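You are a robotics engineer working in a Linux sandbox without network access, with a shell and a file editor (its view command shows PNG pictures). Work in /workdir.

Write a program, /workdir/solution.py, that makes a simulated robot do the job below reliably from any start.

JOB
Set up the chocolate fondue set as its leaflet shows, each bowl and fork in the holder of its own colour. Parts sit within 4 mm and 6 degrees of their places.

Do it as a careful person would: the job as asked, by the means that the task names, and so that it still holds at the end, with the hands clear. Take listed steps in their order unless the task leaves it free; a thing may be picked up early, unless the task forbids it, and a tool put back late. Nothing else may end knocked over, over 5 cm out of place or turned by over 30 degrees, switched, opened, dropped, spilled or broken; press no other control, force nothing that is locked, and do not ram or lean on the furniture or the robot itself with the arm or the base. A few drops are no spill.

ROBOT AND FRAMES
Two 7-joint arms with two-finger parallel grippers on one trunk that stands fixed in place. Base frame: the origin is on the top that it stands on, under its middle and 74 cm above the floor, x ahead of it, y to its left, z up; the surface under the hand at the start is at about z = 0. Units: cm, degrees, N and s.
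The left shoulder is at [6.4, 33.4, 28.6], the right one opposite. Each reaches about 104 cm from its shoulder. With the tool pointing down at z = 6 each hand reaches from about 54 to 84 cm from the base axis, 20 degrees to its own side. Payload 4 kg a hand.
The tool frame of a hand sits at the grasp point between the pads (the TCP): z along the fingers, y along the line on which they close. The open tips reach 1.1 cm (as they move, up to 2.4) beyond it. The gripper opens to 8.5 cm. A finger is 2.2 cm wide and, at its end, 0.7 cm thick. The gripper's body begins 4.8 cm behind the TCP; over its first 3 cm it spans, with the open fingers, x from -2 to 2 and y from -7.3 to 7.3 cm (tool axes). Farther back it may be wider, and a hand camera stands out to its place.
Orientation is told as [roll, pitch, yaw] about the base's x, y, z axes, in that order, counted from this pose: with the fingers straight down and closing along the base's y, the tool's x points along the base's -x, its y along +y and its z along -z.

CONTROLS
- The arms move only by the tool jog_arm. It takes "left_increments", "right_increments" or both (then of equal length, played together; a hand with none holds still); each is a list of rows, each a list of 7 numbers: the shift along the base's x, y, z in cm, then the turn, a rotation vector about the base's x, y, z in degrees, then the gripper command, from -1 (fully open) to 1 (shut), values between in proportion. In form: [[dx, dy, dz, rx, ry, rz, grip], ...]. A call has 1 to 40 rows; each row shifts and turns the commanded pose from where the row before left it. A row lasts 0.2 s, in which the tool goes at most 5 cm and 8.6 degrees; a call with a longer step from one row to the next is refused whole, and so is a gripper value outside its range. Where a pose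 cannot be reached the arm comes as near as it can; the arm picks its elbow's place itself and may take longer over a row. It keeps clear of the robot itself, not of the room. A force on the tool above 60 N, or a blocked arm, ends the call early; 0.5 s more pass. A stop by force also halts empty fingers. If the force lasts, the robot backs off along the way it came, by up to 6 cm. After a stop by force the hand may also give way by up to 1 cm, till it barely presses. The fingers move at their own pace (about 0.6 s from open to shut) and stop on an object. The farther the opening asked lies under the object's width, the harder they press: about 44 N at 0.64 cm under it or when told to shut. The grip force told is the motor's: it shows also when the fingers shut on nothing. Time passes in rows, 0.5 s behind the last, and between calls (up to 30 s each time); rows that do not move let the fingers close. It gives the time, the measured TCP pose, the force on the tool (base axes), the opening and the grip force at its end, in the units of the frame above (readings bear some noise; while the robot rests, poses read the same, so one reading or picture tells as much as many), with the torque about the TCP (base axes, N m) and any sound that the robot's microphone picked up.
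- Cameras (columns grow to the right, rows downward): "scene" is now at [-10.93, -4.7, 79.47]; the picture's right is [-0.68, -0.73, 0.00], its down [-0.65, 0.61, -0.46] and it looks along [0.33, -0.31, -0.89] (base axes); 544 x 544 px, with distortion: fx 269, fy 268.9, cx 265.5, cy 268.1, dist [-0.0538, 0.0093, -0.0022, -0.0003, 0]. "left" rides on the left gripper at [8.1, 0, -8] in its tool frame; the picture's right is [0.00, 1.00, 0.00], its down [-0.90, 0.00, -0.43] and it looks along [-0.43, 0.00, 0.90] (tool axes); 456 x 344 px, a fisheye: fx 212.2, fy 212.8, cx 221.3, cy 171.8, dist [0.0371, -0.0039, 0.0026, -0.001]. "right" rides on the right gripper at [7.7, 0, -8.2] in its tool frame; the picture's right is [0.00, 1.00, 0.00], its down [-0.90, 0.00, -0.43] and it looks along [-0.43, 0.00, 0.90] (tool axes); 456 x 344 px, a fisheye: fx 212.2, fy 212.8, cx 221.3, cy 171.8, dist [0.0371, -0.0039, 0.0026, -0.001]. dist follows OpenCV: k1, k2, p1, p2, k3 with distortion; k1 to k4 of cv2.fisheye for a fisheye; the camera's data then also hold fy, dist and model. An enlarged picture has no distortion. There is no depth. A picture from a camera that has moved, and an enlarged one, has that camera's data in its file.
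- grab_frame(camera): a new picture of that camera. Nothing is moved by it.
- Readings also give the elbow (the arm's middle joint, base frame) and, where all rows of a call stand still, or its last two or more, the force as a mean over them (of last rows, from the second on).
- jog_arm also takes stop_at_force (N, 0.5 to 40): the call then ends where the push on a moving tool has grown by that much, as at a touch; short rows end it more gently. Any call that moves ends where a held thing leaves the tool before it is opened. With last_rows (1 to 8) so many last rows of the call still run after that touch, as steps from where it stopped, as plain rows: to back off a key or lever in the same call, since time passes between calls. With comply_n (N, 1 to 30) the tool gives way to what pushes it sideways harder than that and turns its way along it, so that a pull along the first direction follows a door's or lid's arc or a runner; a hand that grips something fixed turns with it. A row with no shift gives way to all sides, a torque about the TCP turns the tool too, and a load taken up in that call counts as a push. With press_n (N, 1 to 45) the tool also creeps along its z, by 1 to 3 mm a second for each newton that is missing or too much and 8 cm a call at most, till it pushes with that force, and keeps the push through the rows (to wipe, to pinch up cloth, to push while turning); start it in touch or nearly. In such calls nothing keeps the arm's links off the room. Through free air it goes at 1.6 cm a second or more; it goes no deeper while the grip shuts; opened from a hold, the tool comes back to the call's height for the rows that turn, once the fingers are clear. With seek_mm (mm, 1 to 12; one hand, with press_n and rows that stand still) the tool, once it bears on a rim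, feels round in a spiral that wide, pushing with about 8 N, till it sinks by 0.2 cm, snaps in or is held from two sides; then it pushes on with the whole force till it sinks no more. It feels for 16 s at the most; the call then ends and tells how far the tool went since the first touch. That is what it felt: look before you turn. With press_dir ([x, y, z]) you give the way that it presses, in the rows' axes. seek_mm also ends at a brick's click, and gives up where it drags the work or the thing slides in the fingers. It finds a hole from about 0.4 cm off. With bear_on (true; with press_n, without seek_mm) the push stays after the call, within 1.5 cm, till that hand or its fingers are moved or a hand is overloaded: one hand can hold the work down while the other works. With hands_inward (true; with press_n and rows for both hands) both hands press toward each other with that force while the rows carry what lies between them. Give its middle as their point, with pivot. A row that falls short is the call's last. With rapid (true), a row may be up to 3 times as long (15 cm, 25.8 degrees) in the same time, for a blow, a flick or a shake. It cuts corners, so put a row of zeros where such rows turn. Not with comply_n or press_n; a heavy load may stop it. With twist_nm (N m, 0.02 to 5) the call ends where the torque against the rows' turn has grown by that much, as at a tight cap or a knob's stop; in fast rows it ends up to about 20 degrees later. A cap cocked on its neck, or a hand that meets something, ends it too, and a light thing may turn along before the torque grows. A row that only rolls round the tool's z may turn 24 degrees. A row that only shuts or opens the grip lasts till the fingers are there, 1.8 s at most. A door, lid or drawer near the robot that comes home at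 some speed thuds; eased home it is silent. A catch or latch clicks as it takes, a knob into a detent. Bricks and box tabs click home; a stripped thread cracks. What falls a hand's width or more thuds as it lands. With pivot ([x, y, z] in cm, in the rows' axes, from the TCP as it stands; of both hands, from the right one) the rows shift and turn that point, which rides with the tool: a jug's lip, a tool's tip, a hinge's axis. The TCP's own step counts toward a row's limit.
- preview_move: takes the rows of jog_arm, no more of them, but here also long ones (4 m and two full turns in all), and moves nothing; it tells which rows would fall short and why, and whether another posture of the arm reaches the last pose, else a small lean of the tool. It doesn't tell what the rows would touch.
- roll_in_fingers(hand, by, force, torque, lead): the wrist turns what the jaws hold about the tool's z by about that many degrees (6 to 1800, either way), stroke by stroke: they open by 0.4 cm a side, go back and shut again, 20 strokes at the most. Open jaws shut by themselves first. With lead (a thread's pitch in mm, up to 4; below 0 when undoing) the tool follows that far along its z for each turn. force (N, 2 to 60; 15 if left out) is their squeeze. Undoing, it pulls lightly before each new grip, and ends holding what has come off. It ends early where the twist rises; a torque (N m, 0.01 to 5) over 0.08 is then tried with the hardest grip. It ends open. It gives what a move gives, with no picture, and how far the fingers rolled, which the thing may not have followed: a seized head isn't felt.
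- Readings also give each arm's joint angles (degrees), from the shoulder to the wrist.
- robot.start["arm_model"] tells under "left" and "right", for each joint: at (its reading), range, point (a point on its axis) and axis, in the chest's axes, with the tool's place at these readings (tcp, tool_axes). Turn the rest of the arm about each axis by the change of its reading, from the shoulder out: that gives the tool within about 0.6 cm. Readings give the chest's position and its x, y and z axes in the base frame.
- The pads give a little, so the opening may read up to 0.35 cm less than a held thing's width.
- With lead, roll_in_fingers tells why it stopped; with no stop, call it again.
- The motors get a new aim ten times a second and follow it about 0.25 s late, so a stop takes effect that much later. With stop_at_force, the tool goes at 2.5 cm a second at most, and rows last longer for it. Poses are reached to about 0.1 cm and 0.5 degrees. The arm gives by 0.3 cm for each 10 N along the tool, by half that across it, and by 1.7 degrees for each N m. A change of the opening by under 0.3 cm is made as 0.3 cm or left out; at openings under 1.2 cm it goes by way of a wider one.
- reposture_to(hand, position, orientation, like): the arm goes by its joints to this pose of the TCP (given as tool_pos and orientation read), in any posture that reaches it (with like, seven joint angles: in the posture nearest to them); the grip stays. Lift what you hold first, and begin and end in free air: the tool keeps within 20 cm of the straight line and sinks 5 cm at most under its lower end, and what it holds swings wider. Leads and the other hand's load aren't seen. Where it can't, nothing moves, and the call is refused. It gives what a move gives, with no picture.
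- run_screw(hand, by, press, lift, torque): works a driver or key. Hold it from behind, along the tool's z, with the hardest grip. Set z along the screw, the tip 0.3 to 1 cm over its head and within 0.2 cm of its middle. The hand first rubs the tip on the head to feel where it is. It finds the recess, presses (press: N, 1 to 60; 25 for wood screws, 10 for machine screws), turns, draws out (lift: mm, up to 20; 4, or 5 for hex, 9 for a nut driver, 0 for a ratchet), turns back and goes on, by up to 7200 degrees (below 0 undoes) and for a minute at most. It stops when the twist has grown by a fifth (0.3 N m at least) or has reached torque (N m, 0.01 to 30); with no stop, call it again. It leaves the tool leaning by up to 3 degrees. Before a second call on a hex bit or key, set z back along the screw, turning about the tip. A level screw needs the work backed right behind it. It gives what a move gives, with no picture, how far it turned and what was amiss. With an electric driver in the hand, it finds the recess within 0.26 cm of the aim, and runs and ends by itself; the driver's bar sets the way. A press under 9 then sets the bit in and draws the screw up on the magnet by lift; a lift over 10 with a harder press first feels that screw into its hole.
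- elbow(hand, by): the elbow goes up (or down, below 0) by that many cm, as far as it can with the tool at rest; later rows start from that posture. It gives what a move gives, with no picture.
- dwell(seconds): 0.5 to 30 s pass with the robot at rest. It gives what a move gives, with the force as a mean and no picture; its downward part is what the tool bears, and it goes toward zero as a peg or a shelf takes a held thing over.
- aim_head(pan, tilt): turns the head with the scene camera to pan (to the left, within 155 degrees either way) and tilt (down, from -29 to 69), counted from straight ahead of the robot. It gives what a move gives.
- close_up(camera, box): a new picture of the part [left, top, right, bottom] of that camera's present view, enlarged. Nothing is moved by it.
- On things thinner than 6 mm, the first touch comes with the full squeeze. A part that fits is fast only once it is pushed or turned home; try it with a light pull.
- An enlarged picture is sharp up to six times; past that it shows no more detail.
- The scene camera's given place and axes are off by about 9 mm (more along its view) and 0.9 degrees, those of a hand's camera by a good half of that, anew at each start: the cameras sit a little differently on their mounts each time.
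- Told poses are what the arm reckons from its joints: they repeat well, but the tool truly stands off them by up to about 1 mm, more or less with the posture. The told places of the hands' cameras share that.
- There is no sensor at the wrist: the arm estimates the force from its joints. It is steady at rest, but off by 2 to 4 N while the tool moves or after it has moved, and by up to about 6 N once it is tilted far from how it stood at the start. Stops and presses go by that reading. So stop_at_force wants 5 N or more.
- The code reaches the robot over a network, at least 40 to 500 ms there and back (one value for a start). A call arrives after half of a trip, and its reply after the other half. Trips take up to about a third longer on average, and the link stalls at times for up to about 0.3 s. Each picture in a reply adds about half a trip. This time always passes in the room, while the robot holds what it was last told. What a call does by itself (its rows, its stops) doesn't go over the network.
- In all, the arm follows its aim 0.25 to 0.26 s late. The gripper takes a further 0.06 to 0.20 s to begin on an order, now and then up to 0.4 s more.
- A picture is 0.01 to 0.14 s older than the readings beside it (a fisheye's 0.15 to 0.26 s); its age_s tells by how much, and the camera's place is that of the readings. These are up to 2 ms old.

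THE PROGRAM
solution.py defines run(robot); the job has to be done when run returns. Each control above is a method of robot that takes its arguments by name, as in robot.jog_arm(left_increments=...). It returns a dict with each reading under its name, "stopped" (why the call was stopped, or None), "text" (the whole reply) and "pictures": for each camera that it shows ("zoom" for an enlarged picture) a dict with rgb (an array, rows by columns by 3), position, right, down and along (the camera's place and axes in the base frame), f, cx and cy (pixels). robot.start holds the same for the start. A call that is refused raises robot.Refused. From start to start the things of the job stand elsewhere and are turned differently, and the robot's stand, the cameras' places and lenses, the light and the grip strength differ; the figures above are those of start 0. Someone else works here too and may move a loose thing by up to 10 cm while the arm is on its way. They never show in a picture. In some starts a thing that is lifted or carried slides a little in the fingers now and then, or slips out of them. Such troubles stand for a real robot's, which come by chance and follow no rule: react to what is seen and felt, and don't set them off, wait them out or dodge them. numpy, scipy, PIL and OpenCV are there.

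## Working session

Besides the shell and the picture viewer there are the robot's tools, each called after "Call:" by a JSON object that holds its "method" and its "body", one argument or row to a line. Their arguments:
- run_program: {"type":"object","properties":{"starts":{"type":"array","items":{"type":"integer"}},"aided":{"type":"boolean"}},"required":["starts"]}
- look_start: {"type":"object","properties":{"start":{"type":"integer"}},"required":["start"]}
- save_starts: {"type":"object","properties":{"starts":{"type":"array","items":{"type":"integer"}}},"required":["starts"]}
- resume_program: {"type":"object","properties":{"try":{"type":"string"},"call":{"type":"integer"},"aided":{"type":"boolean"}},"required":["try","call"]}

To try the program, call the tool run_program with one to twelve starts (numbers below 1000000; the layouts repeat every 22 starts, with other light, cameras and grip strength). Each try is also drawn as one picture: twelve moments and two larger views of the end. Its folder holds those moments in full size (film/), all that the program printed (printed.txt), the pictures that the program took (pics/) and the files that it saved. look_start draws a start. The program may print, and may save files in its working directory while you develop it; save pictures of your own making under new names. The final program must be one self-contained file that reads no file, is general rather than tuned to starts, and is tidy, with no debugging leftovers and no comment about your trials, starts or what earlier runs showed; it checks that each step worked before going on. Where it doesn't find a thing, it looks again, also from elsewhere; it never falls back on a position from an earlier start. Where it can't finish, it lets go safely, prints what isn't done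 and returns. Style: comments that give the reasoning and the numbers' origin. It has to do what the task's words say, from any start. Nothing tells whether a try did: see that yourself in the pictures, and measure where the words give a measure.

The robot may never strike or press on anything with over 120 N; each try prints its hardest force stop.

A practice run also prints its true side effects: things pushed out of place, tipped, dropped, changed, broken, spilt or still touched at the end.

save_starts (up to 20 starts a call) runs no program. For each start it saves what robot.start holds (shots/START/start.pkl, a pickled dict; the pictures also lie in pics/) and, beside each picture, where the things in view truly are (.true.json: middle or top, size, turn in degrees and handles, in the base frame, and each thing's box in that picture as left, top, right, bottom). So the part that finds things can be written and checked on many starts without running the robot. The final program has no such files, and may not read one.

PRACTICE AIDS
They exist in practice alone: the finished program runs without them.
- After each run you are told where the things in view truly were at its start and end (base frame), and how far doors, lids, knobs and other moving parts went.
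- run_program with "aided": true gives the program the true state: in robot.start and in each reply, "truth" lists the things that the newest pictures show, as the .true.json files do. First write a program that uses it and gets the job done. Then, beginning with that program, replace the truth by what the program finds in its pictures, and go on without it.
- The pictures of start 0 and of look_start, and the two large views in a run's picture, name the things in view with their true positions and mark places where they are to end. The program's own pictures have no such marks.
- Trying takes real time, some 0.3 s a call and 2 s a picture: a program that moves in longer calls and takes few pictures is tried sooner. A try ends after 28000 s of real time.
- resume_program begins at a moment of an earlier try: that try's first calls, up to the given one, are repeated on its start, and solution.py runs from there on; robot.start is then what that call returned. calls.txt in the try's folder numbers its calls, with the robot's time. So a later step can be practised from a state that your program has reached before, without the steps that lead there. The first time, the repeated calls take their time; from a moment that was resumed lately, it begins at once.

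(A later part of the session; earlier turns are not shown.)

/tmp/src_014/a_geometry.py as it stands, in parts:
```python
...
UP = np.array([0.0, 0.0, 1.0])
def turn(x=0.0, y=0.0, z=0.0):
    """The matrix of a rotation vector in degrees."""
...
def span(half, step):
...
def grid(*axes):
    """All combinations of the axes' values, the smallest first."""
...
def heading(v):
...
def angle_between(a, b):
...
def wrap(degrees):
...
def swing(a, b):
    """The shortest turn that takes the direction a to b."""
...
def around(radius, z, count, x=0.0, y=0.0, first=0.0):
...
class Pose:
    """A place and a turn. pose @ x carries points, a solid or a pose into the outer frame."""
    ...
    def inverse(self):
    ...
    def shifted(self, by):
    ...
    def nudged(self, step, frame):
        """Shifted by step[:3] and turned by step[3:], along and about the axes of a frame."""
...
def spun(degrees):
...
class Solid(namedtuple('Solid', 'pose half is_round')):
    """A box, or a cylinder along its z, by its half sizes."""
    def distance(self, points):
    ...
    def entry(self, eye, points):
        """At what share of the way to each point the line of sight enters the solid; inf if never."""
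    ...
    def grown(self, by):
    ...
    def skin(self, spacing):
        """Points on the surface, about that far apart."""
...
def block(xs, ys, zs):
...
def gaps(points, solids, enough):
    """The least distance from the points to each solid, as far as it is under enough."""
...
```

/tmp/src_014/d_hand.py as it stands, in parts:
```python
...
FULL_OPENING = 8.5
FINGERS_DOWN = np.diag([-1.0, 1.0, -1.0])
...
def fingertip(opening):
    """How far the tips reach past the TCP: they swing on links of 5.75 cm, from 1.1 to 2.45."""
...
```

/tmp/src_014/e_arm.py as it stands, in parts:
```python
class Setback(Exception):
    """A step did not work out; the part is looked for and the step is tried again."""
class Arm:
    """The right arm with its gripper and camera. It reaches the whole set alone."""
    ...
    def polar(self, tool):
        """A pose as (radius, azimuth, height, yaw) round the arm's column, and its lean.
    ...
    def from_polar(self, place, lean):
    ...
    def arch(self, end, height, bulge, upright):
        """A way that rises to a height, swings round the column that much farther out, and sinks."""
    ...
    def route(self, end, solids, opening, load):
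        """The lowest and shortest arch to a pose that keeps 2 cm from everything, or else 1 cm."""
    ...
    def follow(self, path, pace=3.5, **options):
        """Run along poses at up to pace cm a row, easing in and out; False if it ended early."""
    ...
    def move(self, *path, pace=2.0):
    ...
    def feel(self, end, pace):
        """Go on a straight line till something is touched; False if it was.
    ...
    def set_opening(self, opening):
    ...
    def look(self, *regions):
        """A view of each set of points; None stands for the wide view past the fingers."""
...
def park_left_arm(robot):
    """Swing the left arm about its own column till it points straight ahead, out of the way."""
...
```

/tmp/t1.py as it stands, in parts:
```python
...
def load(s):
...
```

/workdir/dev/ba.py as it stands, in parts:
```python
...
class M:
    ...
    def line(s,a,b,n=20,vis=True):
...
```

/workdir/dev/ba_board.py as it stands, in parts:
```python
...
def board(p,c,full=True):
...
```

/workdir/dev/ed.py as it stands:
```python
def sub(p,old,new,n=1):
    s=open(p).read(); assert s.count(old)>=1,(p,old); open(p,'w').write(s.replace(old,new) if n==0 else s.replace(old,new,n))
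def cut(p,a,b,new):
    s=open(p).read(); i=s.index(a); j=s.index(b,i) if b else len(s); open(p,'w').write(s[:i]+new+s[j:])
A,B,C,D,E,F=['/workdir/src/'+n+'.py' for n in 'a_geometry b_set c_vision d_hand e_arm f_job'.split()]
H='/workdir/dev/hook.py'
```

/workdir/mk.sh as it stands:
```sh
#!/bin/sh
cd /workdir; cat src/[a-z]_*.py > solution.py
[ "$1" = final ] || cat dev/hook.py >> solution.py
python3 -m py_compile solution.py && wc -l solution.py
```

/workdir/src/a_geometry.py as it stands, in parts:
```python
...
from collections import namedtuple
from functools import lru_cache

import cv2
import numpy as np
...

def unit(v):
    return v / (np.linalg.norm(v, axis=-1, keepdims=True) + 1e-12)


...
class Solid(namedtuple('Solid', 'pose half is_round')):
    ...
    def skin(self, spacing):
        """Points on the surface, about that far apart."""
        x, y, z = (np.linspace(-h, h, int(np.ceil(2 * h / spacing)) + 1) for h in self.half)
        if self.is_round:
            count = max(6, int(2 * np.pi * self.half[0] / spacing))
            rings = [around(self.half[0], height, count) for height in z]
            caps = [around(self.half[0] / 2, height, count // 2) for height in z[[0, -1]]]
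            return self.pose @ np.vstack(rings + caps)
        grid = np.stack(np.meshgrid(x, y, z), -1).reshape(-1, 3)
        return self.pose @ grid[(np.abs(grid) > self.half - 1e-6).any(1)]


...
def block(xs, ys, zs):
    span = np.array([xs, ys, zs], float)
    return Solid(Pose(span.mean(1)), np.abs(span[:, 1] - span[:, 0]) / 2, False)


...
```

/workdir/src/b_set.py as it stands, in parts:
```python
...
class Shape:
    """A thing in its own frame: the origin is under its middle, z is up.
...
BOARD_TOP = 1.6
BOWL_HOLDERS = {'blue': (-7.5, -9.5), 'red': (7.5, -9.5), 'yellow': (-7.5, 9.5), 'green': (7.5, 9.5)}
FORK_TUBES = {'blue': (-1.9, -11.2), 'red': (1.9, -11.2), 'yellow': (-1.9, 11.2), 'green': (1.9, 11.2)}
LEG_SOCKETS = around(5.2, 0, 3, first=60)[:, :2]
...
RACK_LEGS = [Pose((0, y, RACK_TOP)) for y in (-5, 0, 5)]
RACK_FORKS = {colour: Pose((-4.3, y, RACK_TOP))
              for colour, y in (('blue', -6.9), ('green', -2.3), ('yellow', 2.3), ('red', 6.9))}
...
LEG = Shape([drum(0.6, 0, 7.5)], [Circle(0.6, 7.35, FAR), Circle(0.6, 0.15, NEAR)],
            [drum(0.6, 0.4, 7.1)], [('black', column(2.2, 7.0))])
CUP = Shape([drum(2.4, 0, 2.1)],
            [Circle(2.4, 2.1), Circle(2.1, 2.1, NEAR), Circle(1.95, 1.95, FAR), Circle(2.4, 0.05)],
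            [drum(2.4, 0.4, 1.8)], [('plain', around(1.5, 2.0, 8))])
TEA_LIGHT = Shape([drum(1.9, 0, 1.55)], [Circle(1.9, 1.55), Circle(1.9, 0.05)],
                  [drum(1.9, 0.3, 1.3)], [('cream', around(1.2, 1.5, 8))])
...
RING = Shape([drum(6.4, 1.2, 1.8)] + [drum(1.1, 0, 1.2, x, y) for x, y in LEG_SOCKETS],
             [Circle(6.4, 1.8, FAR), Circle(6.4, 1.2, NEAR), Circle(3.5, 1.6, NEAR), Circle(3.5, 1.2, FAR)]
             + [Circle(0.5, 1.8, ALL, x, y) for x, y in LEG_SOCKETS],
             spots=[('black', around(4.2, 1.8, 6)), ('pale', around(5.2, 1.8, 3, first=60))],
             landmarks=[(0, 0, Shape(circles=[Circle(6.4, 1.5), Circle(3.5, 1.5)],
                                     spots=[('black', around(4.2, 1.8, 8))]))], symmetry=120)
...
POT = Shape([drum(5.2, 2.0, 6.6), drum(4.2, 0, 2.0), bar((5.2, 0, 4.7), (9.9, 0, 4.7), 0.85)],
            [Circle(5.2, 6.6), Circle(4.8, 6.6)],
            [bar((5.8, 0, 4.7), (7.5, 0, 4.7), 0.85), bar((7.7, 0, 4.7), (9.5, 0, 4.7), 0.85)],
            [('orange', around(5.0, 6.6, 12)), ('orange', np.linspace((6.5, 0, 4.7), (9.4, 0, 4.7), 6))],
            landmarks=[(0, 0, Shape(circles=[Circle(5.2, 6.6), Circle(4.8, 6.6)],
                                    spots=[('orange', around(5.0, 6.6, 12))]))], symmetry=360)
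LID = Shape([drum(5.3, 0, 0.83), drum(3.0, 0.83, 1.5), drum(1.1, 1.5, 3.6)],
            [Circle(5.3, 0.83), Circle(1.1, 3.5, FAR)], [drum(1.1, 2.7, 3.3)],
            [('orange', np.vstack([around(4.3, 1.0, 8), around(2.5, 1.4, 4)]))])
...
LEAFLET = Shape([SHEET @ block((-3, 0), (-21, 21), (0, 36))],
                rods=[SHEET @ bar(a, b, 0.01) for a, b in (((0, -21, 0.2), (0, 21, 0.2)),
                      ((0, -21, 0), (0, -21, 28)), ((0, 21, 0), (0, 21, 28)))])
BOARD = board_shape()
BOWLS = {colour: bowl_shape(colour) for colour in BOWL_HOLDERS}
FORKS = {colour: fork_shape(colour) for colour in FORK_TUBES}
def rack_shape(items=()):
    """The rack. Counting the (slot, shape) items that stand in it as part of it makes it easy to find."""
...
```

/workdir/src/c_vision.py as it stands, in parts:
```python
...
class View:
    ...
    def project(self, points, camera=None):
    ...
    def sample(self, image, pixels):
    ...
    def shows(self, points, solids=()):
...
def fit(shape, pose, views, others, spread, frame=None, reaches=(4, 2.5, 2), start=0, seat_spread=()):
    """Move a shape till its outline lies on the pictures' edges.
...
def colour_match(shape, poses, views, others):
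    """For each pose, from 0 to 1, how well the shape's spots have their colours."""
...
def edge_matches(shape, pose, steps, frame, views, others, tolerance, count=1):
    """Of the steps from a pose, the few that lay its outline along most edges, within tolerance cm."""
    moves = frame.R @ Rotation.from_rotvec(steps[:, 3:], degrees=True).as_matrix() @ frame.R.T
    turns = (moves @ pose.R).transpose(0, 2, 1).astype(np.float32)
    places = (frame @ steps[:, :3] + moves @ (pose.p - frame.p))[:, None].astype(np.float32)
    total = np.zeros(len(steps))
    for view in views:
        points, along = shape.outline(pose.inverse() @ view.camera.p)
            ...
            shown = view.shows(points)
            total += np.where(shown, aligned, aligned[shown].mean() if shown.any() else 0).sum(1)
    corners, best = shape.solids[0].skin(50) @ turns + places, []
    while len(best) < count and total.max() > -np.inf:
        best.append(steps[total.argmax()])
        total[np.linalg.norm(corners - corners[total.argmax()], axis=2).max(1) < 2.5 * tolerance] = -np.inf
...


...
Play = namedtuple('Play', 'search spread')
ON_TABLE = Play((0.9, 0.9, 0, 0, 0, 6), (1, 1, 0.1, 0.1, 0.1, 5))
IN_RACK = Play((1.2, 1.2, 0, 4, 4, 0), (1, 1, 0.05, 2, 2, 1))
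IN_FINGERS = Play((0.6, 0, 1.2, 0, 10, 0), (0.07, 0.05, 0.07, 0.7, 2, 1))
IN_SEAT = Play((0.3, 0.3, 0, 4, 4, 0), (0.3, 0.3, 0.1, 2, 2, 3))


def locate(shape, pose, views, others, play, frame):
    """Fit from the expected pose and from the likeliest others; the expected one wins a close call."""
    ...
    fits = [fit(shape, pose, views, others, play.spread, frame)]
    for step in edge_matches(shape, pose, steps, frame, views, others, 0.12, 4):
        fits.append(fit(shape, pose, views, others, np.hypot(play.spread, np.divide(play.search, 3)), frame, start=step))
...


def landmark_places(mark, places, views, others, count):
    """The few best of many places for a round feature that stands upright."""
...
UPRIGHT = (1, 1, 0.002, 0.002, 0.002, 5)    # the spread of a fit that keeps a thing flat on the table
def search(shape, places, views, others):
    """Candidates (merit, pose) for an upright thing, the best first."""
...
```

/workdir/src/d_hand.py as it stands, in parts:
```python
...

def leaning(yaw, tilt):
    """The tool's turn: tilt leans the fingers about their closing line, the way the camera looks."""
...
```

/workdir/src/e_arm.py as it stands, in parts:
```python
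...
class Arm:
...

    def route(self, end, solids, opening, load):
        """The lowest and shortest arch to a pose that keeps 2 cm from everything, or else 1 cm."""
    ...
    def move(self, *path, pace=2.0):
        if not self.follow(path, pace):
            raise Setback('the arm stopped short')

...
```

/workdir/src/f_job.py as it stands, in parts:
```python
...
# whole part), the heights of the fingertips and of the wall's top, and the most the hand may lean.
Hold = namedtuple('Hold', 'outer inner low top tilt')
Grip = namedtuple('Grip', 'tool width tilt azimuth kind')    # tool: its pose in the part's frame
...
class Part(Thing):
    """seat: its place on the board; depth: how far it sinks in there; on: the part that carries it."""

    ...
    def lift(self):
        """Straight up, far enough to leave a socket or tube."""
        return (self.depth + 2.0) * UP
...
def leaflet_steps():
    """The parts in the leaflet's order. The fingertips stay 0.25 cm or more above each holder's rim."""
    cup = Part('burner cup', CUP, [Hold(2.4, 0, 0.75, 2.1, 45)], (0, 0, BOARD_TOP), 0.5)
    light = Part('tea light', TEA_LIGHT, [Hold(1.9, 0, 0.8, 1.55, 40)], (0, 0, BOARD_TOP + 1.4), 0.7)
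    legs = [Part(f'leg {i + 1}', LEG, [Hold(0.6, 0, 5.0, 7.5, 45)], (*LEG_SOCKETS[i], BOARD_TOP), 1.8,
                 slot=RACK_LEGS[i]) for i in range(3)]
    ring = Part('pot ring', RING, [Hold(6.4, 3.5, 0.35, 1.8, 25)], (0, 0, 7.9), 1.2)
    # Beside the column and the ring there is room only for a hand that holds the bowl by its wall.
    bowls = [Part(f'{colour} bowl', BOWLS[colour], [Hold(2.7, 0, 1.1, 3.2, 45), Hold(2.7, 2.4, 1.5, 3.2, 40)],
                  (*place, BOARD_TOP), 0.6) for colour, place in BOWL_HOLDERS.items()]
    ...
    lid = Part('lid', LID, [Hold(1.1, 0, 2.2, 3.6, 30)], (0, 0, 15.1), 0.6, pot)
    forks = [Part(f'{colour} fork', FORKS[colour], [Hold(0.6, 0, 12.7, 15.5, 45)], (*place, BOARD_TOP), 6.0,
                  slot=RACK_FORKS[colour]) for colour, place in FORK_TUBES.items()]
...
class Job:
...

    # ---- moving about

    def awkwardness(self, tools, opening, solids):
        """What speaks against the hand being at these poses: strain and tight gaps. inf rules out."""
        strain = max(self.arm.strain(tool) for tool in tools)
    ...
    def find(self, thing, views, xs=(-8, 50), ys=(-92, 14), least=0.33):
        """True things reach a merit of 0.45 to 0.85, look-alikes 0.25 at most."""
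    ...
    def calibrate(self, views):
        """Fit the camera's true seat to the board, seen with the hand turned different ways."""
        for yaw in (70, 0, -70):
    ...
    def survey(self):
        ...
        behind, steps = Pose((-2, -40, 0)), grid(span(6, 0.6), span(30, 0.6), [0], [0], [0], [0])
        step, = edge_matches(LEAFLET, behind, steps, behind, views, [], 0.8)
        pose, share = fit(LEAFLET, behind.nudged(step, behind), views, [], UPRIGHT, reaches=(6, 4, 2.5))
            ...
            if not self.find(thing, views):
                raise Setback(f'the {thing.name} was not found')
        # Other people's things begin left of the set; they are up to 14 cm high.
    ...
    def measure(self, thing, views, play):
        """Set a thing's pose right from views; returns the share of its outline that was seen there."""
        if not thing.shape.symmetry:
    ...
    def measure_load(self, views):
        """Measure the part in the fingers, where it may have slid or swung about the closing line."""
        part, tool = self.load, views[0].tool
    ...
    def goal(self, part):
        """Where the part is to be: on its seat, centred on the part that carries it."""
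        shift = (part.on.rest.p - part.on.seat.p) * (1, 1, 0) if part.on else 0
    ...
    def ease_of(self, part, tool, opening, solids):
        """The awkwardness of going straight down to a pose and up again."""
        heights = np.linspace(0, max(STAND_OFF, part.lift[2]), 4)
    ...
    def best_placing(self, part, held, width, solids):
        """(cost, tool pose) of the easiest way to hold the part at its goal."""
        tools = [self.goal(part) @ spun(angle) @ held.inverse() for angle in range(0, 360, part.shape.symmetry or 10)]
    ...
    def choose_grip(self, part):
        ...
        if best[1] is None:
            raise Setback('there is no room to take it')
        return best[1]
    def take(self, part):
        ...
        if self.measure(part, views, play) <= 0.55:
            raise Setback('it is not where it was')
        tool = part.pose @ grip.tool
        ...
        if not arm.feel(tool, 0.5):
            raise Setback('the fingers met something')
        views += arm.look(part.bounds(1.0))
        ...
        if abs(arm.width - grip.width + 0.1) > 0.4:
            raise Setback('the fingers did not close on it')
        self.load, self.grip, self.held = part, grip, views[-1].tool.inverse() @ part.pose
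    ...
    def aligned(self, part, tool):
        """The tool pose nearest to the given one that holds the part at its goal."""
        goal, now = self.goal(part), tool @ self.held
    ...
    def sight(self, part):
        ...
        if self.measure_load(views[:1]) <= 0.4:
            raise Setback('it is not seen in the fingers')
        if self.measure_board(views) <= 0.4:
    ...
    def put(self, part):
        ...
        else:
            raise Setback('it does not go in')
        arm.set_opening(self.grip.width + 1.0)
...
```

```bash
cd /workdir; cat > src/f_parts.py <<'E'
# ------------------------------------------------------------------------------- parts and their grips

# A way to hold a part: outer and inner radius of the wall between the fingers (inner 0: across the
# whole part), the heights of the fingertips and of the wall's top, and the most the hand may lean.
Hold = namedtuple('Hold', 'outer inner low top tilt')
# tool: its pose in the part's frame; kind: the same for grips that differ only by the part's symmetry.
Grip = namedtuple('Grip', 'tool width cost kind')


def pinch(hold, tilt, side=0):
    """The tool's pose for a hold on an upright part, closing along y, and the width that it holds."""
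    # The piece of a leaning pad that is below the top reaches this far each way from the pad's
    # lowest corner; the part is centred on it. A pad is 2.2 cm wide.
    lean, bite, sign = np.radians(abs(tilt)), hold.top - hold.low, np.sign(tilt) or 1
    ahead, behind = min(2.2 * np.cos(lean), bite / (np.tan(lean) + 1e-9)), bite * np.tan(lean)
    width = 2 * hold.outer
    if hold.inner:    # the flat inner pad spans a chord of the wall
        width = hold.outer - np.sqrt(hold.inner ** 2 - (ahead + behind) ** 2 / 4)
    corner = np.array([sign * (behind - ahead) / 2, side * (hold.outer - width / 2), hold.low])
    R = leaning(0, tilt)
    return Pose(corner - R @ (1.1 * sign, 0, fingertip(width)), R), round(width, 1)


class Thing:
    def __init__(self, name, shape):
        self.name, self.shape, self.pose = name, shape, None

    @property
    def solids(self):
        return [self.pose @ solid for solid in self.shape.solids] if self.pose else []

    @property
    def middle(self):
        return self.solids[0].pose.p

    def bounds(self, margin=0.0):
        return np.vstack([solid.grown(margin).skin(10) for solid in self.solids])


class Part(Thing):
    """seat: its place on the board; depth: how far it sinks in there; on: the part that carries it."""

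    def __init__(self, name, shape, holds, seat, depth, on=None, slot=None):
        super().__init__(name, shape)
        self.holds, self.seat, self.depth, self.on = holds, Pose(seat), depth, on
        self.slot = slot    # its pose in the rack, while it stands there
        self.rest = None    # its measured pose on the board, once it is seated
        self.play = IN_RACK if slot else ON_TABLE
        self.radius = shape.solids[0].half[0]
        self.is_rod, self.can_lie = self.radius < 1, 2 * self.radius < FULL_OPENING
        self.skin = np.vstack([solid.skin(1.0) for solid in shape.solids])

    @property
    def lift(self):
        """Straight up, far enough to leave a socket or tube."""
        return (self.depth + 2.0) * UP

    def standing_grips(self):
        for rank, hold in enumerate(self.holds):
            for tilt, side in grid(span(hold.tilt, 5), (1, -1) if hold.inner else (0,)):
                tool, width = pinch(hold, tilt, side)
                for azimuth in range(0, 360, 10):
                    turned = spun(azimuth) @ tool
                    if self.shape is not POT or abs(heading(turned.p)) > 50:    # clear of the handle
                        kind = rank, tilt, side, azimuth % (self.shape.symmetry or 10)
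                        yield Grip(turned, width, rank + (tilt / 25) ** 2, kind)

    def lying_grips(self, pose):
        """Grips across a fallen part. A hand that leans by 45 degrees can stand it up in one turn."""
        hold = self.holds[0]
        heights = np.linspace(hold.low + 0.3, hold.top - 0.4, 3)
        # The tips pass the part's axis by 0.9 cm, or by 0.45 on a rod that lies flat.
        for kind in product(heights, (0.9, 0.45), range(0, 360, 30), span(55, 5)):
            height, bite, yaw, tilt = kind
            tool, width = pinch(Hold(hold.outer, 0, -bite, 0, tilt), tilt)
            tool = pose.inverse() @ Pose(pose @ (height * UP), turn(z=heading(pose.axis) + yaw)) @ tool
            if abs(tool.R[2, 1]) < 0.1:
                yield Grip(tool, width, (tilt / 25) ** 2 + (angle_between(tool.axis, -UP) / 25) ** 2 - bite, kind)

    def grips(self, pose):
        """The ways to take the part at a pose, the plainest first."""
        grips = []
        if angle_between(pose.axis, UP) < 40:
            grips = self.standing_grips()
        elif self.can_lie:
            grips = self.lying_grips(pose)
        # The hand comes straight down, so the fingers must close about level. A rod must not point
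        # away from the camera, or its lower end would be hidden.
        return sorted((grip for grip in grips if abs(pose.R[2] @ grip.tool.R[:, 1]) < 0.17
                       and not (self.is_rod and grip.tool.R[2, 0] > 0.01)), key=lambda grip: grip.cost)


def leaflet_steps():
    """The parts in the leaflet's order. The fingertips stay 0.25 cm or more above each holder's rim."""
    cup = Part('burner cup', CUP, [Hold(2.4, 0, 0.75, 2.1, 45)], (0, 0, BOARD_TOP), 0.5)
    light = Part('tea light', TEA_LIGHT, [Hold(1.9, 0, 0.8, 1.55, 40)], (0, 0, BOARD_TOP + 1.4), 0.7)
    legs = [Part(f'leg {i + 1}', LEG, [Hold(0.6, 0, 4.5, 7.5, 45)], (*LEG_SOCKETS[i], BOARD_TOP), 1.8,
                 slot=RACK_LEGS[i]) for i in range(3)]
    ring = Part('pot ring', RING, [Hold(6.4, 3.5, 0.35, 1.8, 25)], (0, 0, 7.9), 1.2)
    # Beside the column and the ring there is room only for a hand that holds the bowl by its wall.
    bowls = [Part(f'{colour} bowl', BOWLS[colour], [Hold(2.7, 0, 1.1, 3.2, 45), Hold(2.7, 2.4, 1.5, 3.2, 40)],
                  (*place, BOARD_TOP), 0.6) for colour, place in BOWL_HOLDERS.items()]
    pot = Part('pot', POT, [Hold(5.2, 4.8, 4.0, 6.6, 30)], (0, 0, 9.1), 0.6, ring)
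    lid = Part('lid', LID, [Hold(1.2, 0, 2.2, 3.6, 30)], (0, 0, 15.1), 0.6, pot)
    forks = [Part(f'{colour} fork', FORKS[colour], [Hold(0.6, 0, 12.2, 15.5, 45)], (*place, BOARD_TOP), 6.0,
                  slot=RACK_FORKS[colour]) for colour, place in FORK_TUBES.items()]
    return [cup, light, *legs, ring, *bowls, pot, lid, *forks]


E
cat > src/g_scene.py <<'E'
# ------------------------------------------------------------------------- knowing where things are

TABLE = block((-50, 100), (-150, 100), (-5, 0))
WORK_AREA = (-8, 50), (-92, 14)    # the right arm's share of the table, in x and y
# Azimuths, radius and height of the hand on two arcs round its column, from which it sees all that.
ARCS = ((-65, -32, 0, 32, 65), 36, 40), ((80, 48, 16, -16, -48, -80), 24, 32)


class Scene:
    """The things of the set, and the moves and looks that find and measure them."""

    def __init__(self, robot):
        self.arm, self.parts = Arm(robot), leaflet_steps()
        self.board, self.leaflet = Thing('board', BOARD), Thing('leaflet', LEAFLET)
        self.rack = Thing('rack', rack_shape())
        self.things = [self.board, self.leaflet, self.rack, *self.parts]
        # Room that unknown things may fill: at first the whole table, as high as the forks stand.
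        self.unknown = block((-5, 50), (-95, 20), (0, 17))
        self.load = self.grip = self.held = None    # the part in the hand, how it was taken, how it sits now

    def solids(self, *but):
        return [solid for thing in self.things if thing not in but for solid in thing.solids]

    def obstacles(self, *but):
        return [TABLE, self.unknown, *self.arm.fixed, *self.solids(self.load, *but)]

    # ---- moving about

    def awkwardness(self, tools, opening, solids):
        """What speaks against the hand being at these poses: strain and tight gaps. inf rules out."""
        strain = max(self.arm.strain(tool) for tool in tools)
        if strain >= 1 or any(abs(self.arm.polar(tool)[0][3]) > 155 for tool in tools):
            return np.inf
        room = gaps(np.vstack([self.arm.body(tool, opening) for tool in tools]), solids, 2.0)
        # The table is known exactly, so coming near it costs nothing.
        return np.inf if room.min() < 0.1 else 3 * strain ** 2 + ((2.0 - room[1:]) ** 4).sum() / 4

    def travel(self, end):
        if self.load:
            self.arm.move(*self.arm.route(end, self.obstacles(), self.grip.width, self.held @ self.load.skin))
        else:
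            self.arm.move(*self.arm.route(end, self.obstacles(), self.arm.opening), pace=3.5)

    def views_of(self, target, distance, yaws, region=None):
        """Look at a point from that far, as near as may be to each of the yaws (see Arm.polar)."""
        mount, solids, views = self.arm.told_mount, self.obstacles(), []
        ahead = mount @ (distance * unit(np.array([0, -0.15, 1])))    # above the fingers in the picture
        azimuth = heading(target - self.arm.shoulder)
        for yaw in yaws:
            best = np.inf, None
            for change, tilt in grid(span(180, 15), span(30, 10)):
                R = leaning(azimuth + 180 + yaw + change, tilt)
                tool = Pose(target - R @ ahead, R)
                eye = (tool @ mount).p
                # A thing in the line of sight or a like earlier view makes a place worth less.
                cost = abs(change) / 60 + abs(tilt) / 40 + sum(np.linalg.norm(eye - v.camera.p) < 8 for v in views)
                if cost < best[0] and all(solid.entry(eye, target) > 1 for solid in self.arm.fixed):
                    cost += 2 * any(solid.entry(eye, target) < 1 - 3 / distance for solid in solids)
                    best = cheapest(best, (cost + self.awkwardness([tool], FULL_OPENING, solids), tool))
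            if best[1]:
                self.travel(best[1])
                views += self.arm.look(region)
        return views

    def sweep(self, azimuths, radius, height):
        views = []
        for azimuth in azimuths:
            self.travel(self.arm.from_polar((radius, azimuth, height, 0), FINGERS_DOWN))
            views += self.arm.look(None)
        return views

    # ---- finding

    def room_at(self, places, *but):
        """How far each place is from the nearest thing."""
        room = np.full(len(places), np.inf)
        for solid in self.solids(*but) + self.arm.fixed:
            room = np.minimum(room, solid.distance(places))
        return room

    def riders(self, thing):
        """The parts that stand in the rack or on the board, with their poses there."""
        poses = [(part, part.slot if thing is self.rack else part.rest) for part in self.parts]
        return [(part, pose) for part, pose in poses if pose and thing in (self.rack, self.board)]

    def set_pose(self, thing, pose):
        thing.pose = pose
        for part, local in self.riders(thing):
            part.pose = pose @ local

    def find_standing(self, thing, views, area=WORK_AREA):
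        """Find a thing that stands on the table."""
        riders = self.riders(thing)
        family = [thing] + [part for part, _ in riders]
        shape = rack_shape([(slot, part.shape) for part, slot in riders]) if thing is self.rack else thing.shape
        places = grid(*(np.arange(*ends, 0.4) for ends in area), [0])
        found = search(shape, places[self.room_at(places + 0.4 * UP, *family) > 1], views, self.solids(*family))
        # Parts reach a merit of 0.45 to 0.85 and look-alikes 0.25. The board and the rack, whose
        # many thin edges blur in wide views, reach 0.25 and have no look-alikes.
        if not found or found[0][0] < (0.33 if thing in self.parts else 0.13):
            return False
        self.set_pose(thing, found[0][1])
        return True

    def find_fallen(self, part, views, area):
        """Find a part that may lie anyhow, on the table or on other things, and prove it from near by."""
        places = grid(*(np.arange(*ends, 0.4) for ends in area), np.arange(0.6, 18, 0.8))
        room = self.room_at(places, part)
        borne = np.minimum(room, places[:, 2]) < part.shape.solids[0].half.max() + part.depth
        for merit, pose in search_fallen(part.shape, places[borne & (room > 0.2)], views, self.solids(part))[:3]:
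            if merit > 0.2:
                part.pose, part.play = pose, FALLEN
                near = self.views_of(part.middle, 23, (-60, 60), part.bounds(2.0))
                if near and self.measure(part, near, ROUGHLY_KNOWN) > 0.55:
                    if colour_match(part.shape, [part.pose], near, self.solids(part))[0] > 0.4:
                        return True
                part.pose = None
        return False

    def look_for(self, thing, find, near=None):
        """Look round the place where a thing last was, then over the whole table, till find succeeds."""
        views = []
        if near is not None:
            views = self.views_of(near * (1, 1, 0), 34, (-70, 0, 70))
            if find(thing, views, [np.clip((at - 20, at + 20), *ends) for at, ends in zip(near, WORK_AREA)]):
                return
        for arc in ARCS[::-1]:
            views += self.sweep(*arc)
            if find(thing, views, WORK_AREA):
                return
        raise Setback(f'the {thing.name} was not found')

    def balance_white(self, views):
        """The table top is the greyest third of what lies at its height."""
        table = grid(np.arange(5, 45, 2.0), np.arange(-75, 0, 2.0), [0])
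        colours = np.vstack([view.sample(view.rgb, view.project(table))[view.shows(table)] for view in views])
        greyness = colours.min(1) / (colours.max(1) + 0.1)
        self.arm.white = np.median(colours[greyness > np.percentile(greyness, 67)], 0)
        for view in views:
            view.white = self.arm.white

    def calibrate(self, views):
        """Fit the camera's true seat to the board, seen with the hand turned different ways."""
        views += self.views_of(self.board.pose @ (BOARD_TOP * UP), 36, (70, 0, -70), self.board.bounds(1.5))
        told = views[0].camera
        self.board.pose, share = fit(BOARD, self.board.pose, views, [], UPRIGHT,
                                     reaches=(14, 10, 7, 5, 3, 2), seat_spread=(0.7,) * 6)
        if share < 0.4:
            raise Setback('the pictures do not agree on the board')
        self.arm.seat = self.arm.seat @ told.inverse() @ views[0].camera

    def survey(self):
        """Find the whole set before anything is touched."""
        views = self.sweep(*ARCS[0])
        self.balance_white(views)
        if not self.find_standing(self.board, views):
            self.look_for(self.board, self.find_standing)
        self.calibrate(views)
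        # The leaflet stands behind the arm's column; it matters only as an obstacle.
        behind, steps = Pose((-2, -40, 0)), grid(span(6, 0.6), span(30, 0.6), [0], [0], [0], [0])
        (_, step), = edge_matches(LEAFLET, behind, steps, behind, views, [], 0.8)
        pose, share = fit(LEAFLET, behind.nudged(step, behind), views, [], UPRIGHT, reaches=(6, 4, 2.5))
        self.leaflet.pose = pose if share > 0.5 else None
        # Large things first, as they hide small ones; a tea light can pass for the cup, but not the reverse.
        for thing in [self.rack] + [part for part in self.parts[::-1] if not part.slot]:
            if not self.find_standing(thing, views):
                self.look_for(thing, self.find_standing)
        # Other people's things begin left of the set; they are up to 14 cm high.
        edge = max(thing.bounds()[:, 1].max() for thing in (self.board, self.rack, *self.parts))
        self.unknown = block((8, 50), (edge + 2.5, 60), (0, 14))

    # ---- measuring

    def measure(self, thing, views, play):
        """Set a thing's pose right from views; returns the share of its outline that was seen there."""
        if not thing.shape.symmetry:
            play = play._replace(search=play.search[:5] + (0,))
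        pose, share = locate(thing.shape, thing.pose, views, self.solids(thing), play, Pose(thing.middle))
        if share > SEEN:
            self.set_pose(thing, pose)
        return share

    def measure_board(self, views):
        self.set_pose(self.board, Pose(self.board.pose.p * (1, 1, 0), turn(z=heading(self.board.pose.R[:, 0]))))
        return self.measure(self.board, views, ON_TABLE._replace(search=(0.6, 0.6, 0, 0, 0, 0)))

    def measure_load(self, views):
        """Measure the part in the fingers, where it may have slid or swung about the closing line."""
        part, tool = self.load, views[0].tool
        pads = Pose(tool @ (0, 0, fingertip(self.grip.width) - 1), level(tool))
        pose, share = locate(part.shape, tool @ self.held, views, self.solids(part), IN_FINGERS, pads)
        if share > SEEN:
            self.held = tool.inverse() @ pose
        part.pose = tool @ self.held
        return share


E
rm src/f_job.py; cat > src/h_job.py <<'E'
# ------------------------------------------------------------------------------------------ the job

SPARE = 1.8        # the fingers come in this much wider than the part
STAND_OFF = 7.0    # from this far above, the camera sees the part past the fingers
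# The holders' chamfers catch an error of 0.2 cm. After a miss the part is measured anew and then
# offered beside the aim, most of all along x, the line of sight, where the camera measures worst.
OFFERS = (0, 0), (0, 0), (0.25, 0), (-0.25, 0), (0, 0.2), (0, -0.2), (0.45, 0), (-0.45, 0)
# The hand's favoured yaw in each attempt at a part, so that a setback is not met the same way again.
ATTEMPT_YAWS = 0, 0, 70, -70, 0, 120, -120, 0


class Job(Scene):
    favoured_yaw = 0

    # ---- choosing how to hold a part

    def goal(self, part):
        """Where the part is to be: on its seat, centred on the part that carries it."""
        shift = (part.on.rest.p - part.on.seat.p) * (1, 1, 0) if part.on and part.on.rest else 0
        return self.board.pose @ part.seat.shifted(shift)

    def ease_of(self, part, tool, opening, solids):
        """The awkwardness of going straight down to a pose and up again."""
        heights = np.linspace(0, max(STAND_OFF, part.lift[2]), 4)
        cost = self.awkwardness([tool.shifted(height * UP) for height in heights], opening, solids)
        return cost + abs(self.arm.polar(tool)[0][3] - self.favoured_yaw) / 200

    def best_placing(self, part, held, width):
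        """(cost, tool pose) of the easiest way to hold the part at its goal."""
        solids = self.obstacles(part)
        tools = [self.goal(part) @ spun(angle) @ held.inverse() for angle in range(0, 360, part.shape.symmetry or 10)]
        return cheapest(*((self.ease_of(part, tool, width + 1, solids), tool) for tool in tools))

    def best_grip(self, part, pose, with_placing=True):
        """(cost, grip) of the grip that is easiest at both ends.

        One that takes the part but has no room at the goal is the last resort: the part is then
        set aside and taken anew.
        """
        solids, placings, best = self.obstacles(part), {}, (np.inf, None)
        for grip in part.grips(pose):
            if grip.cost + placings.get(grip.kind, 0) < best[0]:
                cost = grip.cost + self.ease_of(part, pose @ grip.tool, grip.width + SPARE, solids)
                if with_placing and cost < best[0] and grip.kind not in placings:
                    placings[grip.kind] = min(50, self.best_placing(part, grip.tool.inverse(), grip.width)[0])
                best = cheapest(best, (cost + placings.get(grip.kind, 0), grip))
        return best

    # ---- taking a part

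    @property
    def holding(self):
        return self.load and self.arm.width > self.grip.width / 2

    def take(self, part):
        arm, (cost, grip) = self.arm, self.best_grip(part, part.pose)
        if part.shape is LEG and angle_between(part.pose.axis, UP) > 40:    # both its ends are alike
            flipped = part.pose @ Pose(2 * LEG.solids[0].pose.p, turn(x=180))
            cost, grip, part.pose = cheapest((cost, grip, part.pose), (*self.best_grip(part, flipped), flipped))
        if not grip:
            raise Setback('there is no room to take it')
        arm.opening = grip.width + SPARE
        self.travel((part.pose @ grip.tool).shifted(STAND_OFF * UP))
        views = arm.look(part.bounds(1.5))
        if self.measure(part, views, part.play) < WELL_SEEN:
            raise Setback('it is not where it was')
        tool = part.pose @ grip.tool
        arm.move(tool.shifted((arm.aim.p[2] - tool.p[2]) * UP))
        # A lying rod leaves 0.6 cm under its axis, so the tips feel for what it lies on.
        deeper = 0.3 if part.is_rod and part.play is FALLEN else 0
        if not arm.feel(tool.shifted(-deeper * UP), 0.5):
            if arm.tool.p[2] - tool.p[2] > deeper:
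                raise Setback('the fingers met something')
            arm.move(arm.tool.shifted(0.15 * UP))
        # Someone may have moved it meanwhile, so the last look has to show it by itself.
        views += arm.look(part.bounds(1.0))
        settled = part.play._replace(search=(0,) * 6)
        if self.measure(part, views[1:], settled) < SEEN or self.measure(part, views, settled) < WELL_SEEN:
            raise Setback('it is not where it was')
        arm.set_opening(0)
        if abs(arm.width - grip.width) > min(0.5, 0.6 * grip.width):
            raise Setback('the fingers did not close on it')
        # Closing centres the part and lays its axis along the pads.
        seen = views[1].tool.inverse() @ part.pose
        self.held = Pose(seen.p, swing(seen.axis, seen.axis * (1, 0, 1)) @ seen.R)
        self.held.p[1] = grip.tool.inverse().p[1]
        self.load, self.grip, part.slot = part, grip, None
        arm.move(arm.aim.shifted(part.lift), pace=1.0)

    # ---- setting it in

    def errors(self, part):
        """How far the part is from its goal: sideways at the holder's mouth, up, in tilt and in turn."""
        off = self.goal(part).inverse() @ part.pose
        step = part.shape.symmetry
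        twist = abs(wrap(heading(off.R[:, 0]) * 360 / step) * step / 360) if step else 0
        return np.hypot(*(off @ (part.depth * UP))[:2]), off.p[2], angle_between(off.axis, UP), twist

    def check_seat(self, part):
        """Note whether the part, as last measured, sits within the 4 mm and 6 degrees."""
        sideways, up, tilt, twist = self.errors(part)
        # A part that is perched on its holder has one side raised by the holder's depth, 0.5 cm or
        # more. A fork leans in its tube, which puts it up to 0.25 cm farther aside.
        raised = abs(up) + part.radius * np.sin(np.radians(tilt))
        seated = sideways < 0.4 + 0.04 * part.depth and raised < 0.4 and max(tilt, twist) < 6
        part.rest = self.board.pose.inverse() @ part.pose if seated else None
        return seated

    def aligned(self, part, tool):
        """The tool pose nearest to the given one that holds the part at its goal."""
        goal, now = self.goal(part), tool @ self.held
        angle = heading(goal.R.T @ swing(now.axis, goal.axis) @ now.R[:, 0])
        step = part.shape.symmetry
        return goal @ spun(step * round(angle / step) if step else angle) @ self.held.inverse()

    def hover(self, part, height):
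        """Bring the part that high over its goal; returns the tool pose that would seat it.

        The part and the board are measured from one place, so that the camera's errors cancel.
        """
        for _ in range(4):
            cost, tool = self.best_placing(part, self.held, self.grip.width)
            if cost == np.inf:
                raise Setback('there is no room to set it in as it is held')
            self.travel(tool.shifted(height * UP))
            part.pose = self.arm.aim @ self.held
            views = self.arm.look(part.bounds(1.5), None)
            if not self.holding or self.measure_load(views[:1]) < SEEN:
                raise Setback('it is not seen in the fingers')
            if self.measure_board(views) < SEEN:
                self.look_for(self.board, self.find_standing, self.board.middle)
                continue
            sideways, _, tilt, _ = self.errors(part)
            if sideways < 0.6 and tilt < 3:
                return self.aligned(part, views[0].tool)
        raise Setback('it does not come over its holder')

    def let_go(self):
        self.arm.set_opening(self.arm.width + 1.0)
        self.load = None
        self.arm.move(self.arm.aim.shifted(STAND_OFF * UP), pace=1.5)

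    def put(self, part):
        arm, height = self.arm, part.depth + 3.5
        for offer in OFFERS:
            tool = self.hover(part, height)
            tool = tool.shifted(level(tool) @ (*offer, 0))
            arm.move(tool.shifted(height * UP), tool.shifted((part.depth + 1.0) * UP), pace=1.0)
            arm.feel(tool.shifted(-0.2 * UP), 0.25)
            part.pose = arm.tool @ self.held
            if self.errors(part)[1] < 0.25:    # on a rim it would stop 0.5 cm or more higher
                break
            arm.move(tool.shifted(height * UP), pace=1.0)
        else:
            raise Setback('it does not go in')
        part.pose = self.aligned(part, arm.tool) @ self.held
        self.let_go()
        views = arm.look(part.bounds(1.5), None)
        self.measure_board(views)
        if self.measure(part, views[:1], IN_SEAT) < SEEN or not self.check_seat(part):
            raise Setback('it does not sit right')

    # ---- after a setback

    def best_resting(self, part, slants):
        """(cost, tool pose) that lays the held part on free table, where it is best taken anew."""
        places = grid(np.arange(4, 39, 3.0), np.arange(-80, self.unknown.pose.p[1] - self.unknown.half[1], 3.0), [0])
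        room, roomy = self.room_at(places + UP, part), []
        while len(roomy) < 8:
            roomy.append(places[room.argmax()])
            room[np.linalg.norm(places - roomy[-1], axis=1) < 8] = 0
        solids, best = self.obstacles(), (np.inf, None)
        closing_along_y = turn(z=90 - heading(self.held.R[1]))
        for place, yaw, slant in product(roomy, range(0, 360, 30), slants):
            R = turn(z=yaw) @ turn(y=slant) @ closing_along_y
            points = part.skin @ R.T
            pose = Pose(place - (*points.mean(0)[:2], points[:, 2].min()), R)
            tool = pose @ self.held.inverse()
            if gaps(pose @ part.skin, solids[1:], 1.5).min() >= 1.5:
                cost = self.ease_of(part, tool, self.grip.width + 1, solids)
                if cost < best[0]:
                    best = cheapest(best, (cost + self.best_grip(part, pose, False)[0], tool))
        return best

    def set_aside(self, part):
        """Lay the held part on the table: upright, else on its side, else as flat as the hand allows."""
        options = [(0,)] * (not part.is_rod) + [(slant, -slant) for slant in (90, 75, 60)] * bool(part.can_lie)
        tool = next(filter(None, (self.best_resting(part, slants)[1] for slants in options)), None)
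        if tool:
            self.travel(tool.shifted(4 * UP))
        # The part may sit otherwise than is thought, so it is let go only where it is felt to rest.
        lowest = (self.arm.aim @ self.held @ part.skin)[:, 2].min()
        self.arm.feel(self.arm.aim.shifted(-(lowest + 1) * UP), 0.3)
        part.pose = self.arm.tool @ self.held
        self.let_go()

    def free_hand(self, part):
        """Leave the hand empty, open and above everything."""
        arm = self.arm
        if self.holding:
            self.set_aside(part)
        elif self.load:
            part.pose, self.load = arm.tool @ self.held, None
        arm.set_opening(max(arm.opening, arm.width + 1.0))
        arm.follow([arm.aim.shifted(max(20 - arm.aim.p[2], 0.1) * UP)], 2.0)
        arm.set_opening(FULL_OPENING)

    def find_again(self, part, trust_rack):
        near = part.middle if part.pose else None
        if part.slot and trust_rack:
            self.look_for(self.rack, self.find_standing, self.rack.middle)
        else:
            part.pose = part.slot = part.rest = None
            self.look_for(part, self.find_fallen, near)

    # ---- the whole

    def settle(self, part, lost=False):
        """Get a part onto its seat from wherever it is; False if every attempt failed."""
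        for attempt, self.favoured_yaw in enumerate(ATTEMPT_YAWS):
            try:
                if attempt or lost:
                    self.free_hand(part)
                    self.find_again(part, trust_rack=attempt < 2)
                if not self.check_seat(part):
                    self.take(part)
                    self.put(part)
                return True
            except Setback as setback:
                print(f'{part.name}: {setback}')
        self.free_hand(part)
        return False

    def inspect(self):
        """Look the finished set over; returns the parts that are not seen on their seats.

        The others are hidden under the pot and the lid, which would not sit right without them.
        """
        whole = np.vstack([thing.bounds(1.0) for thing in (self.board, *self.parts)])
        views = self.views_of(self.board.pose @ (8 * UP), 34, (-70, 0, 70), whole)
        self.measure_board(views)
        exposed = [part for part in self.parts if part.name.endswith(('bowl', 'lid', 'fork'))]
        return [part for part in exposed if self.measure(part, views, IN_SEAT) < SEEN or not self.check_seat(part)]

    def work(self):
        for attempt in range(3):
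            try:
                self.survey()
                break
            except Setback as setback:
                print(f'survey: {setback}')
        else:
            return
        # The leaflet's order binds, so the work ends at a part that cannot be seated.
        if all(self.settle(part) for part in self.parts):
            for part in self.inspect():
                self.settle(part, lost=True)


def run(robot):
    job = Job(robot)
    try:
        park_left_arm(robot)
        job.work()
    except (Setback, robot.Refused) as reason:
        print(f'stopped: {reason}')
    missing = [part.name for part in job.parts if not part.rest]
    print('Not done: ' + ', '.join(missing) if missing else 'The fondue set is set up.')
E
python3 - <<'E'
import sys;sys.path.insert(0,'dev')
from ed import *
s=open('dev/ed.py').read()
s=s.replace("A,B,C,D,E,F=['/workdir/src/'+n+'.py' for n in 'a_geometry b_set c_vision d_hand e_arm f_job'.split()]","A,B,C,D,E,F,G,J=['/workdir/src/'+n+'.py' for n in 'a_geometry b_set c_vision d_hand e_arm f_parts g_scene h_job'.split()]")
open('dev/ed.py','w').write(s)
sub(A,"from functools import lru_cache\n","from functools import lru_cache\nfrom itertools import product\n")
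sub(A,"def unit(v):",'''def cheapest(*options):
    """Of tuples that begin with a cost, the first with the least."""
    return min(options, key=lambda option: option[0])


def unit(v):''')
sub(A,'''    span = np.array([xs, ys, zs], float)
    return Solid(Pose(span.mean(1)), np.abs(span[:, 1] - span[:, 0]) / 2, False)''','''    ends = np.array([xs, ys, zs], float)
    return Solid(Pose(ends.mean(1)), np.abs(ends[:, 1] - ends[:, 0]) / 2, False)''')
sub(A,'''        grid = np.stack(np.meshgrid(x, y, z), -1).reshape(-1, 3)
        return self.pose @ grid[(np.abs(grid) > self.half - 1e-6).any(1)]''','''        points = grid(x, y, z)
        return self.pose @ points[(np.abs(points) > self.half - 1e-6).any(1)]''')
sub(D,"def leaning(yaw, tilt):",'''def level(tool):
    """Upright axes with y along the tool's closing line."""
    return turn(z=heading(tool.R[:, 1]) - 90)


def leaning(yaw, tilt):''')
cut(E,"    def route(self","    # ---- moving",'''    def route(self, end, solids, opening, load=np.zeros((0, 3))):
        """The lowest and shortest arch to a pose that keeps 2 cm from everything, or else 1 cm."""
        def room(path):
            return gaps(np.vstack([self.body(tool, opening, load) for tool in path]), solids, 2.0)

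        allowed = max(1, self.strain(self.aim), self.strain(end)) + 0.05
        # Loose things may have been moved meanwhile, so the empty hand passes over the tallest, the
        # pot. A load is carried low and 7 cm inside the table's edge, where a fall does least harm.
        floor = max(min(self.aim.p[2], end.p[2]), 0 if len(load) else 10)
        farthest = max(40, self.aim.p[0] + 1, end.p[0] + 1) if len(load) else np.inf
        arches = grid(np.arange(0, 45 - floor, 2.0), np.arange(-12, 25, 4.0), (0, 10))
        arches = arches[np.argsort(np.abs(arches) @ (2, 1, 1), kind='stable')]
        at_ends = room([self.aim, end])
        for margin in (2.0, 1.0):
            for rise, bulge, upright in arches:
                path = self.arch(end, floor + rise, bulge, upright)
                if (all(tool.p[0] <= farthest and self.strain(tool) <= allowed for tool in path)
                        and (room(path) >= np.minimum(margin, at_ends) - 0.3).all()):
                    return path
        raise Setback('there is no free way')

''')
sub(E,"raise Setback('the arm stopped short')","raise Setback(self.readings['stopped'] or 'the arm fell short')")
sub(C,'''    """Of the steps from a pose, the few that lay its outline along most edges, within tolerance cm."""''','''    """(score, step) for the few steps from a pose that lay its outline along most edges, within tolerance cm."""''')
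sub(C,"    total = np.zeros(len(steps))\n","    total, weight = np.zeros(len(steps)), 20    # a few points alone prove little\n")
sub(C,"            total += np.where(shown, aligned, aligned[shown].mean() if shown.any() else 0).sum(1)\n","            total += np.where(shown, aligned, aligned[shown].mean() if shown.any() else 0).sum(1)\n            weight += len(keep) * shown.any()\n")
sub(C,"best.append(steps[total.argmax()])","best.append((total.max() / weight, steps[total.argmax()]))")
sub(C,"    for step in edge_matches(shape, pose, steps, frame, views, others, 0.12, 4):","    for _, step in edge_matches(shape, pose, steps, frame, views, others, 0.12, 4):")
sub(C,"                step, = edge_matches(","                (_, step), = edge_matches(")
sub(C,"IN_SEAT = Play((0.3, 0.3, 0, 4, 4, 0), (0.3, 0.3, 0.1, 2, 2, 3))\n",'''IN_SEAT = Play((0.75, 0.75, 0, 4, 4, 0), (0.3, 0.3, 0.1, 2, 2, 3))
ROUGHLY_KNOWN = Play((0.6, 0.6, 0.6, 0, 0, 0), (1, 1, 1, 10, 10, 10))
FALLEN = Play((0.6, 0.6, 0, 0, 0, 0), (0.5, 0.5, 0.1, 1, 1, 2))
# A thing that is there shows 0.65 of its outline or more, and 0.55 when the hand hides much of it.
SEEN, WELL_SEEN = 0.4, 0.55
''')
open(C,'a').write('''
ATTITUDES = [turn(z=azimuth) @ turn(y=tilt) for tilt in range(0, 181, 18)
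             for azimuth in np.linspace(0, 360, max(1, round(20 * np.sin(np.radians(tilt)))), endpoint=False)]


def search_fallen(shape, middles, views, others):
    """Candidates (merit, pose) for a thing that may lie any way round, the best first."""
    body, found = shape.solids[0], []
    radius, _, length = body.half
    mark = shape.landmarks[0][2]
    if length > radius:    # a rod is sought as a patch of its colour, anywhere along it
        mark = Shape(spots=[(shape.spots[0][0], around(0.3, body.pose.p[2], 4))])
    steps = grid(span(0.9, 0.3), span(0.9, 0.3), span(length, 0.3), [0], [0], [0])
    for place in landmark_places(mark, middles - body.pose.p, views, others, 6):
        poses = [Pose(place + body.pose.p, R) @ body.pose.inverse() for R in ATTITUDES]
        colours, rough = colour_match(shape, poses, views, others), []
        for pose in compress(poses, colours > 0.6 * colours.max()):
            (score, step), = edge_matches(shape, pose, steps, pose, views, others, 0.3)
            pose = pose.nudged(step, pose)
            rough.append((score * colour_match(shape, [pose], views, others)[0], pose))
        for _, pose in sorted(rough, key=lambda candidate: -candidate[0])[:4]:
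            poses = [pose @ spun(yaw) for yaw in range(0, shape.symmetry or 1, 3)]
            pose = poses[colour_match(shape, poses, views, others).argmax()]
            pose, edges = fit(shape, pose, views, others, ROUGHLY_KNOWN.spread, Pose((pose @ body).pose.p), (7, 5, 3, 2))
            found.append((edges * colour_match(shape, [pose], views, others)[0], pose))
    return sorted(found, key=lambda candidate: -candidate[0])

''')
sub(A,"from itertools import product","from itertools import compress, product")
E
./mk.sh final
```

```text
1450 solution.py
```

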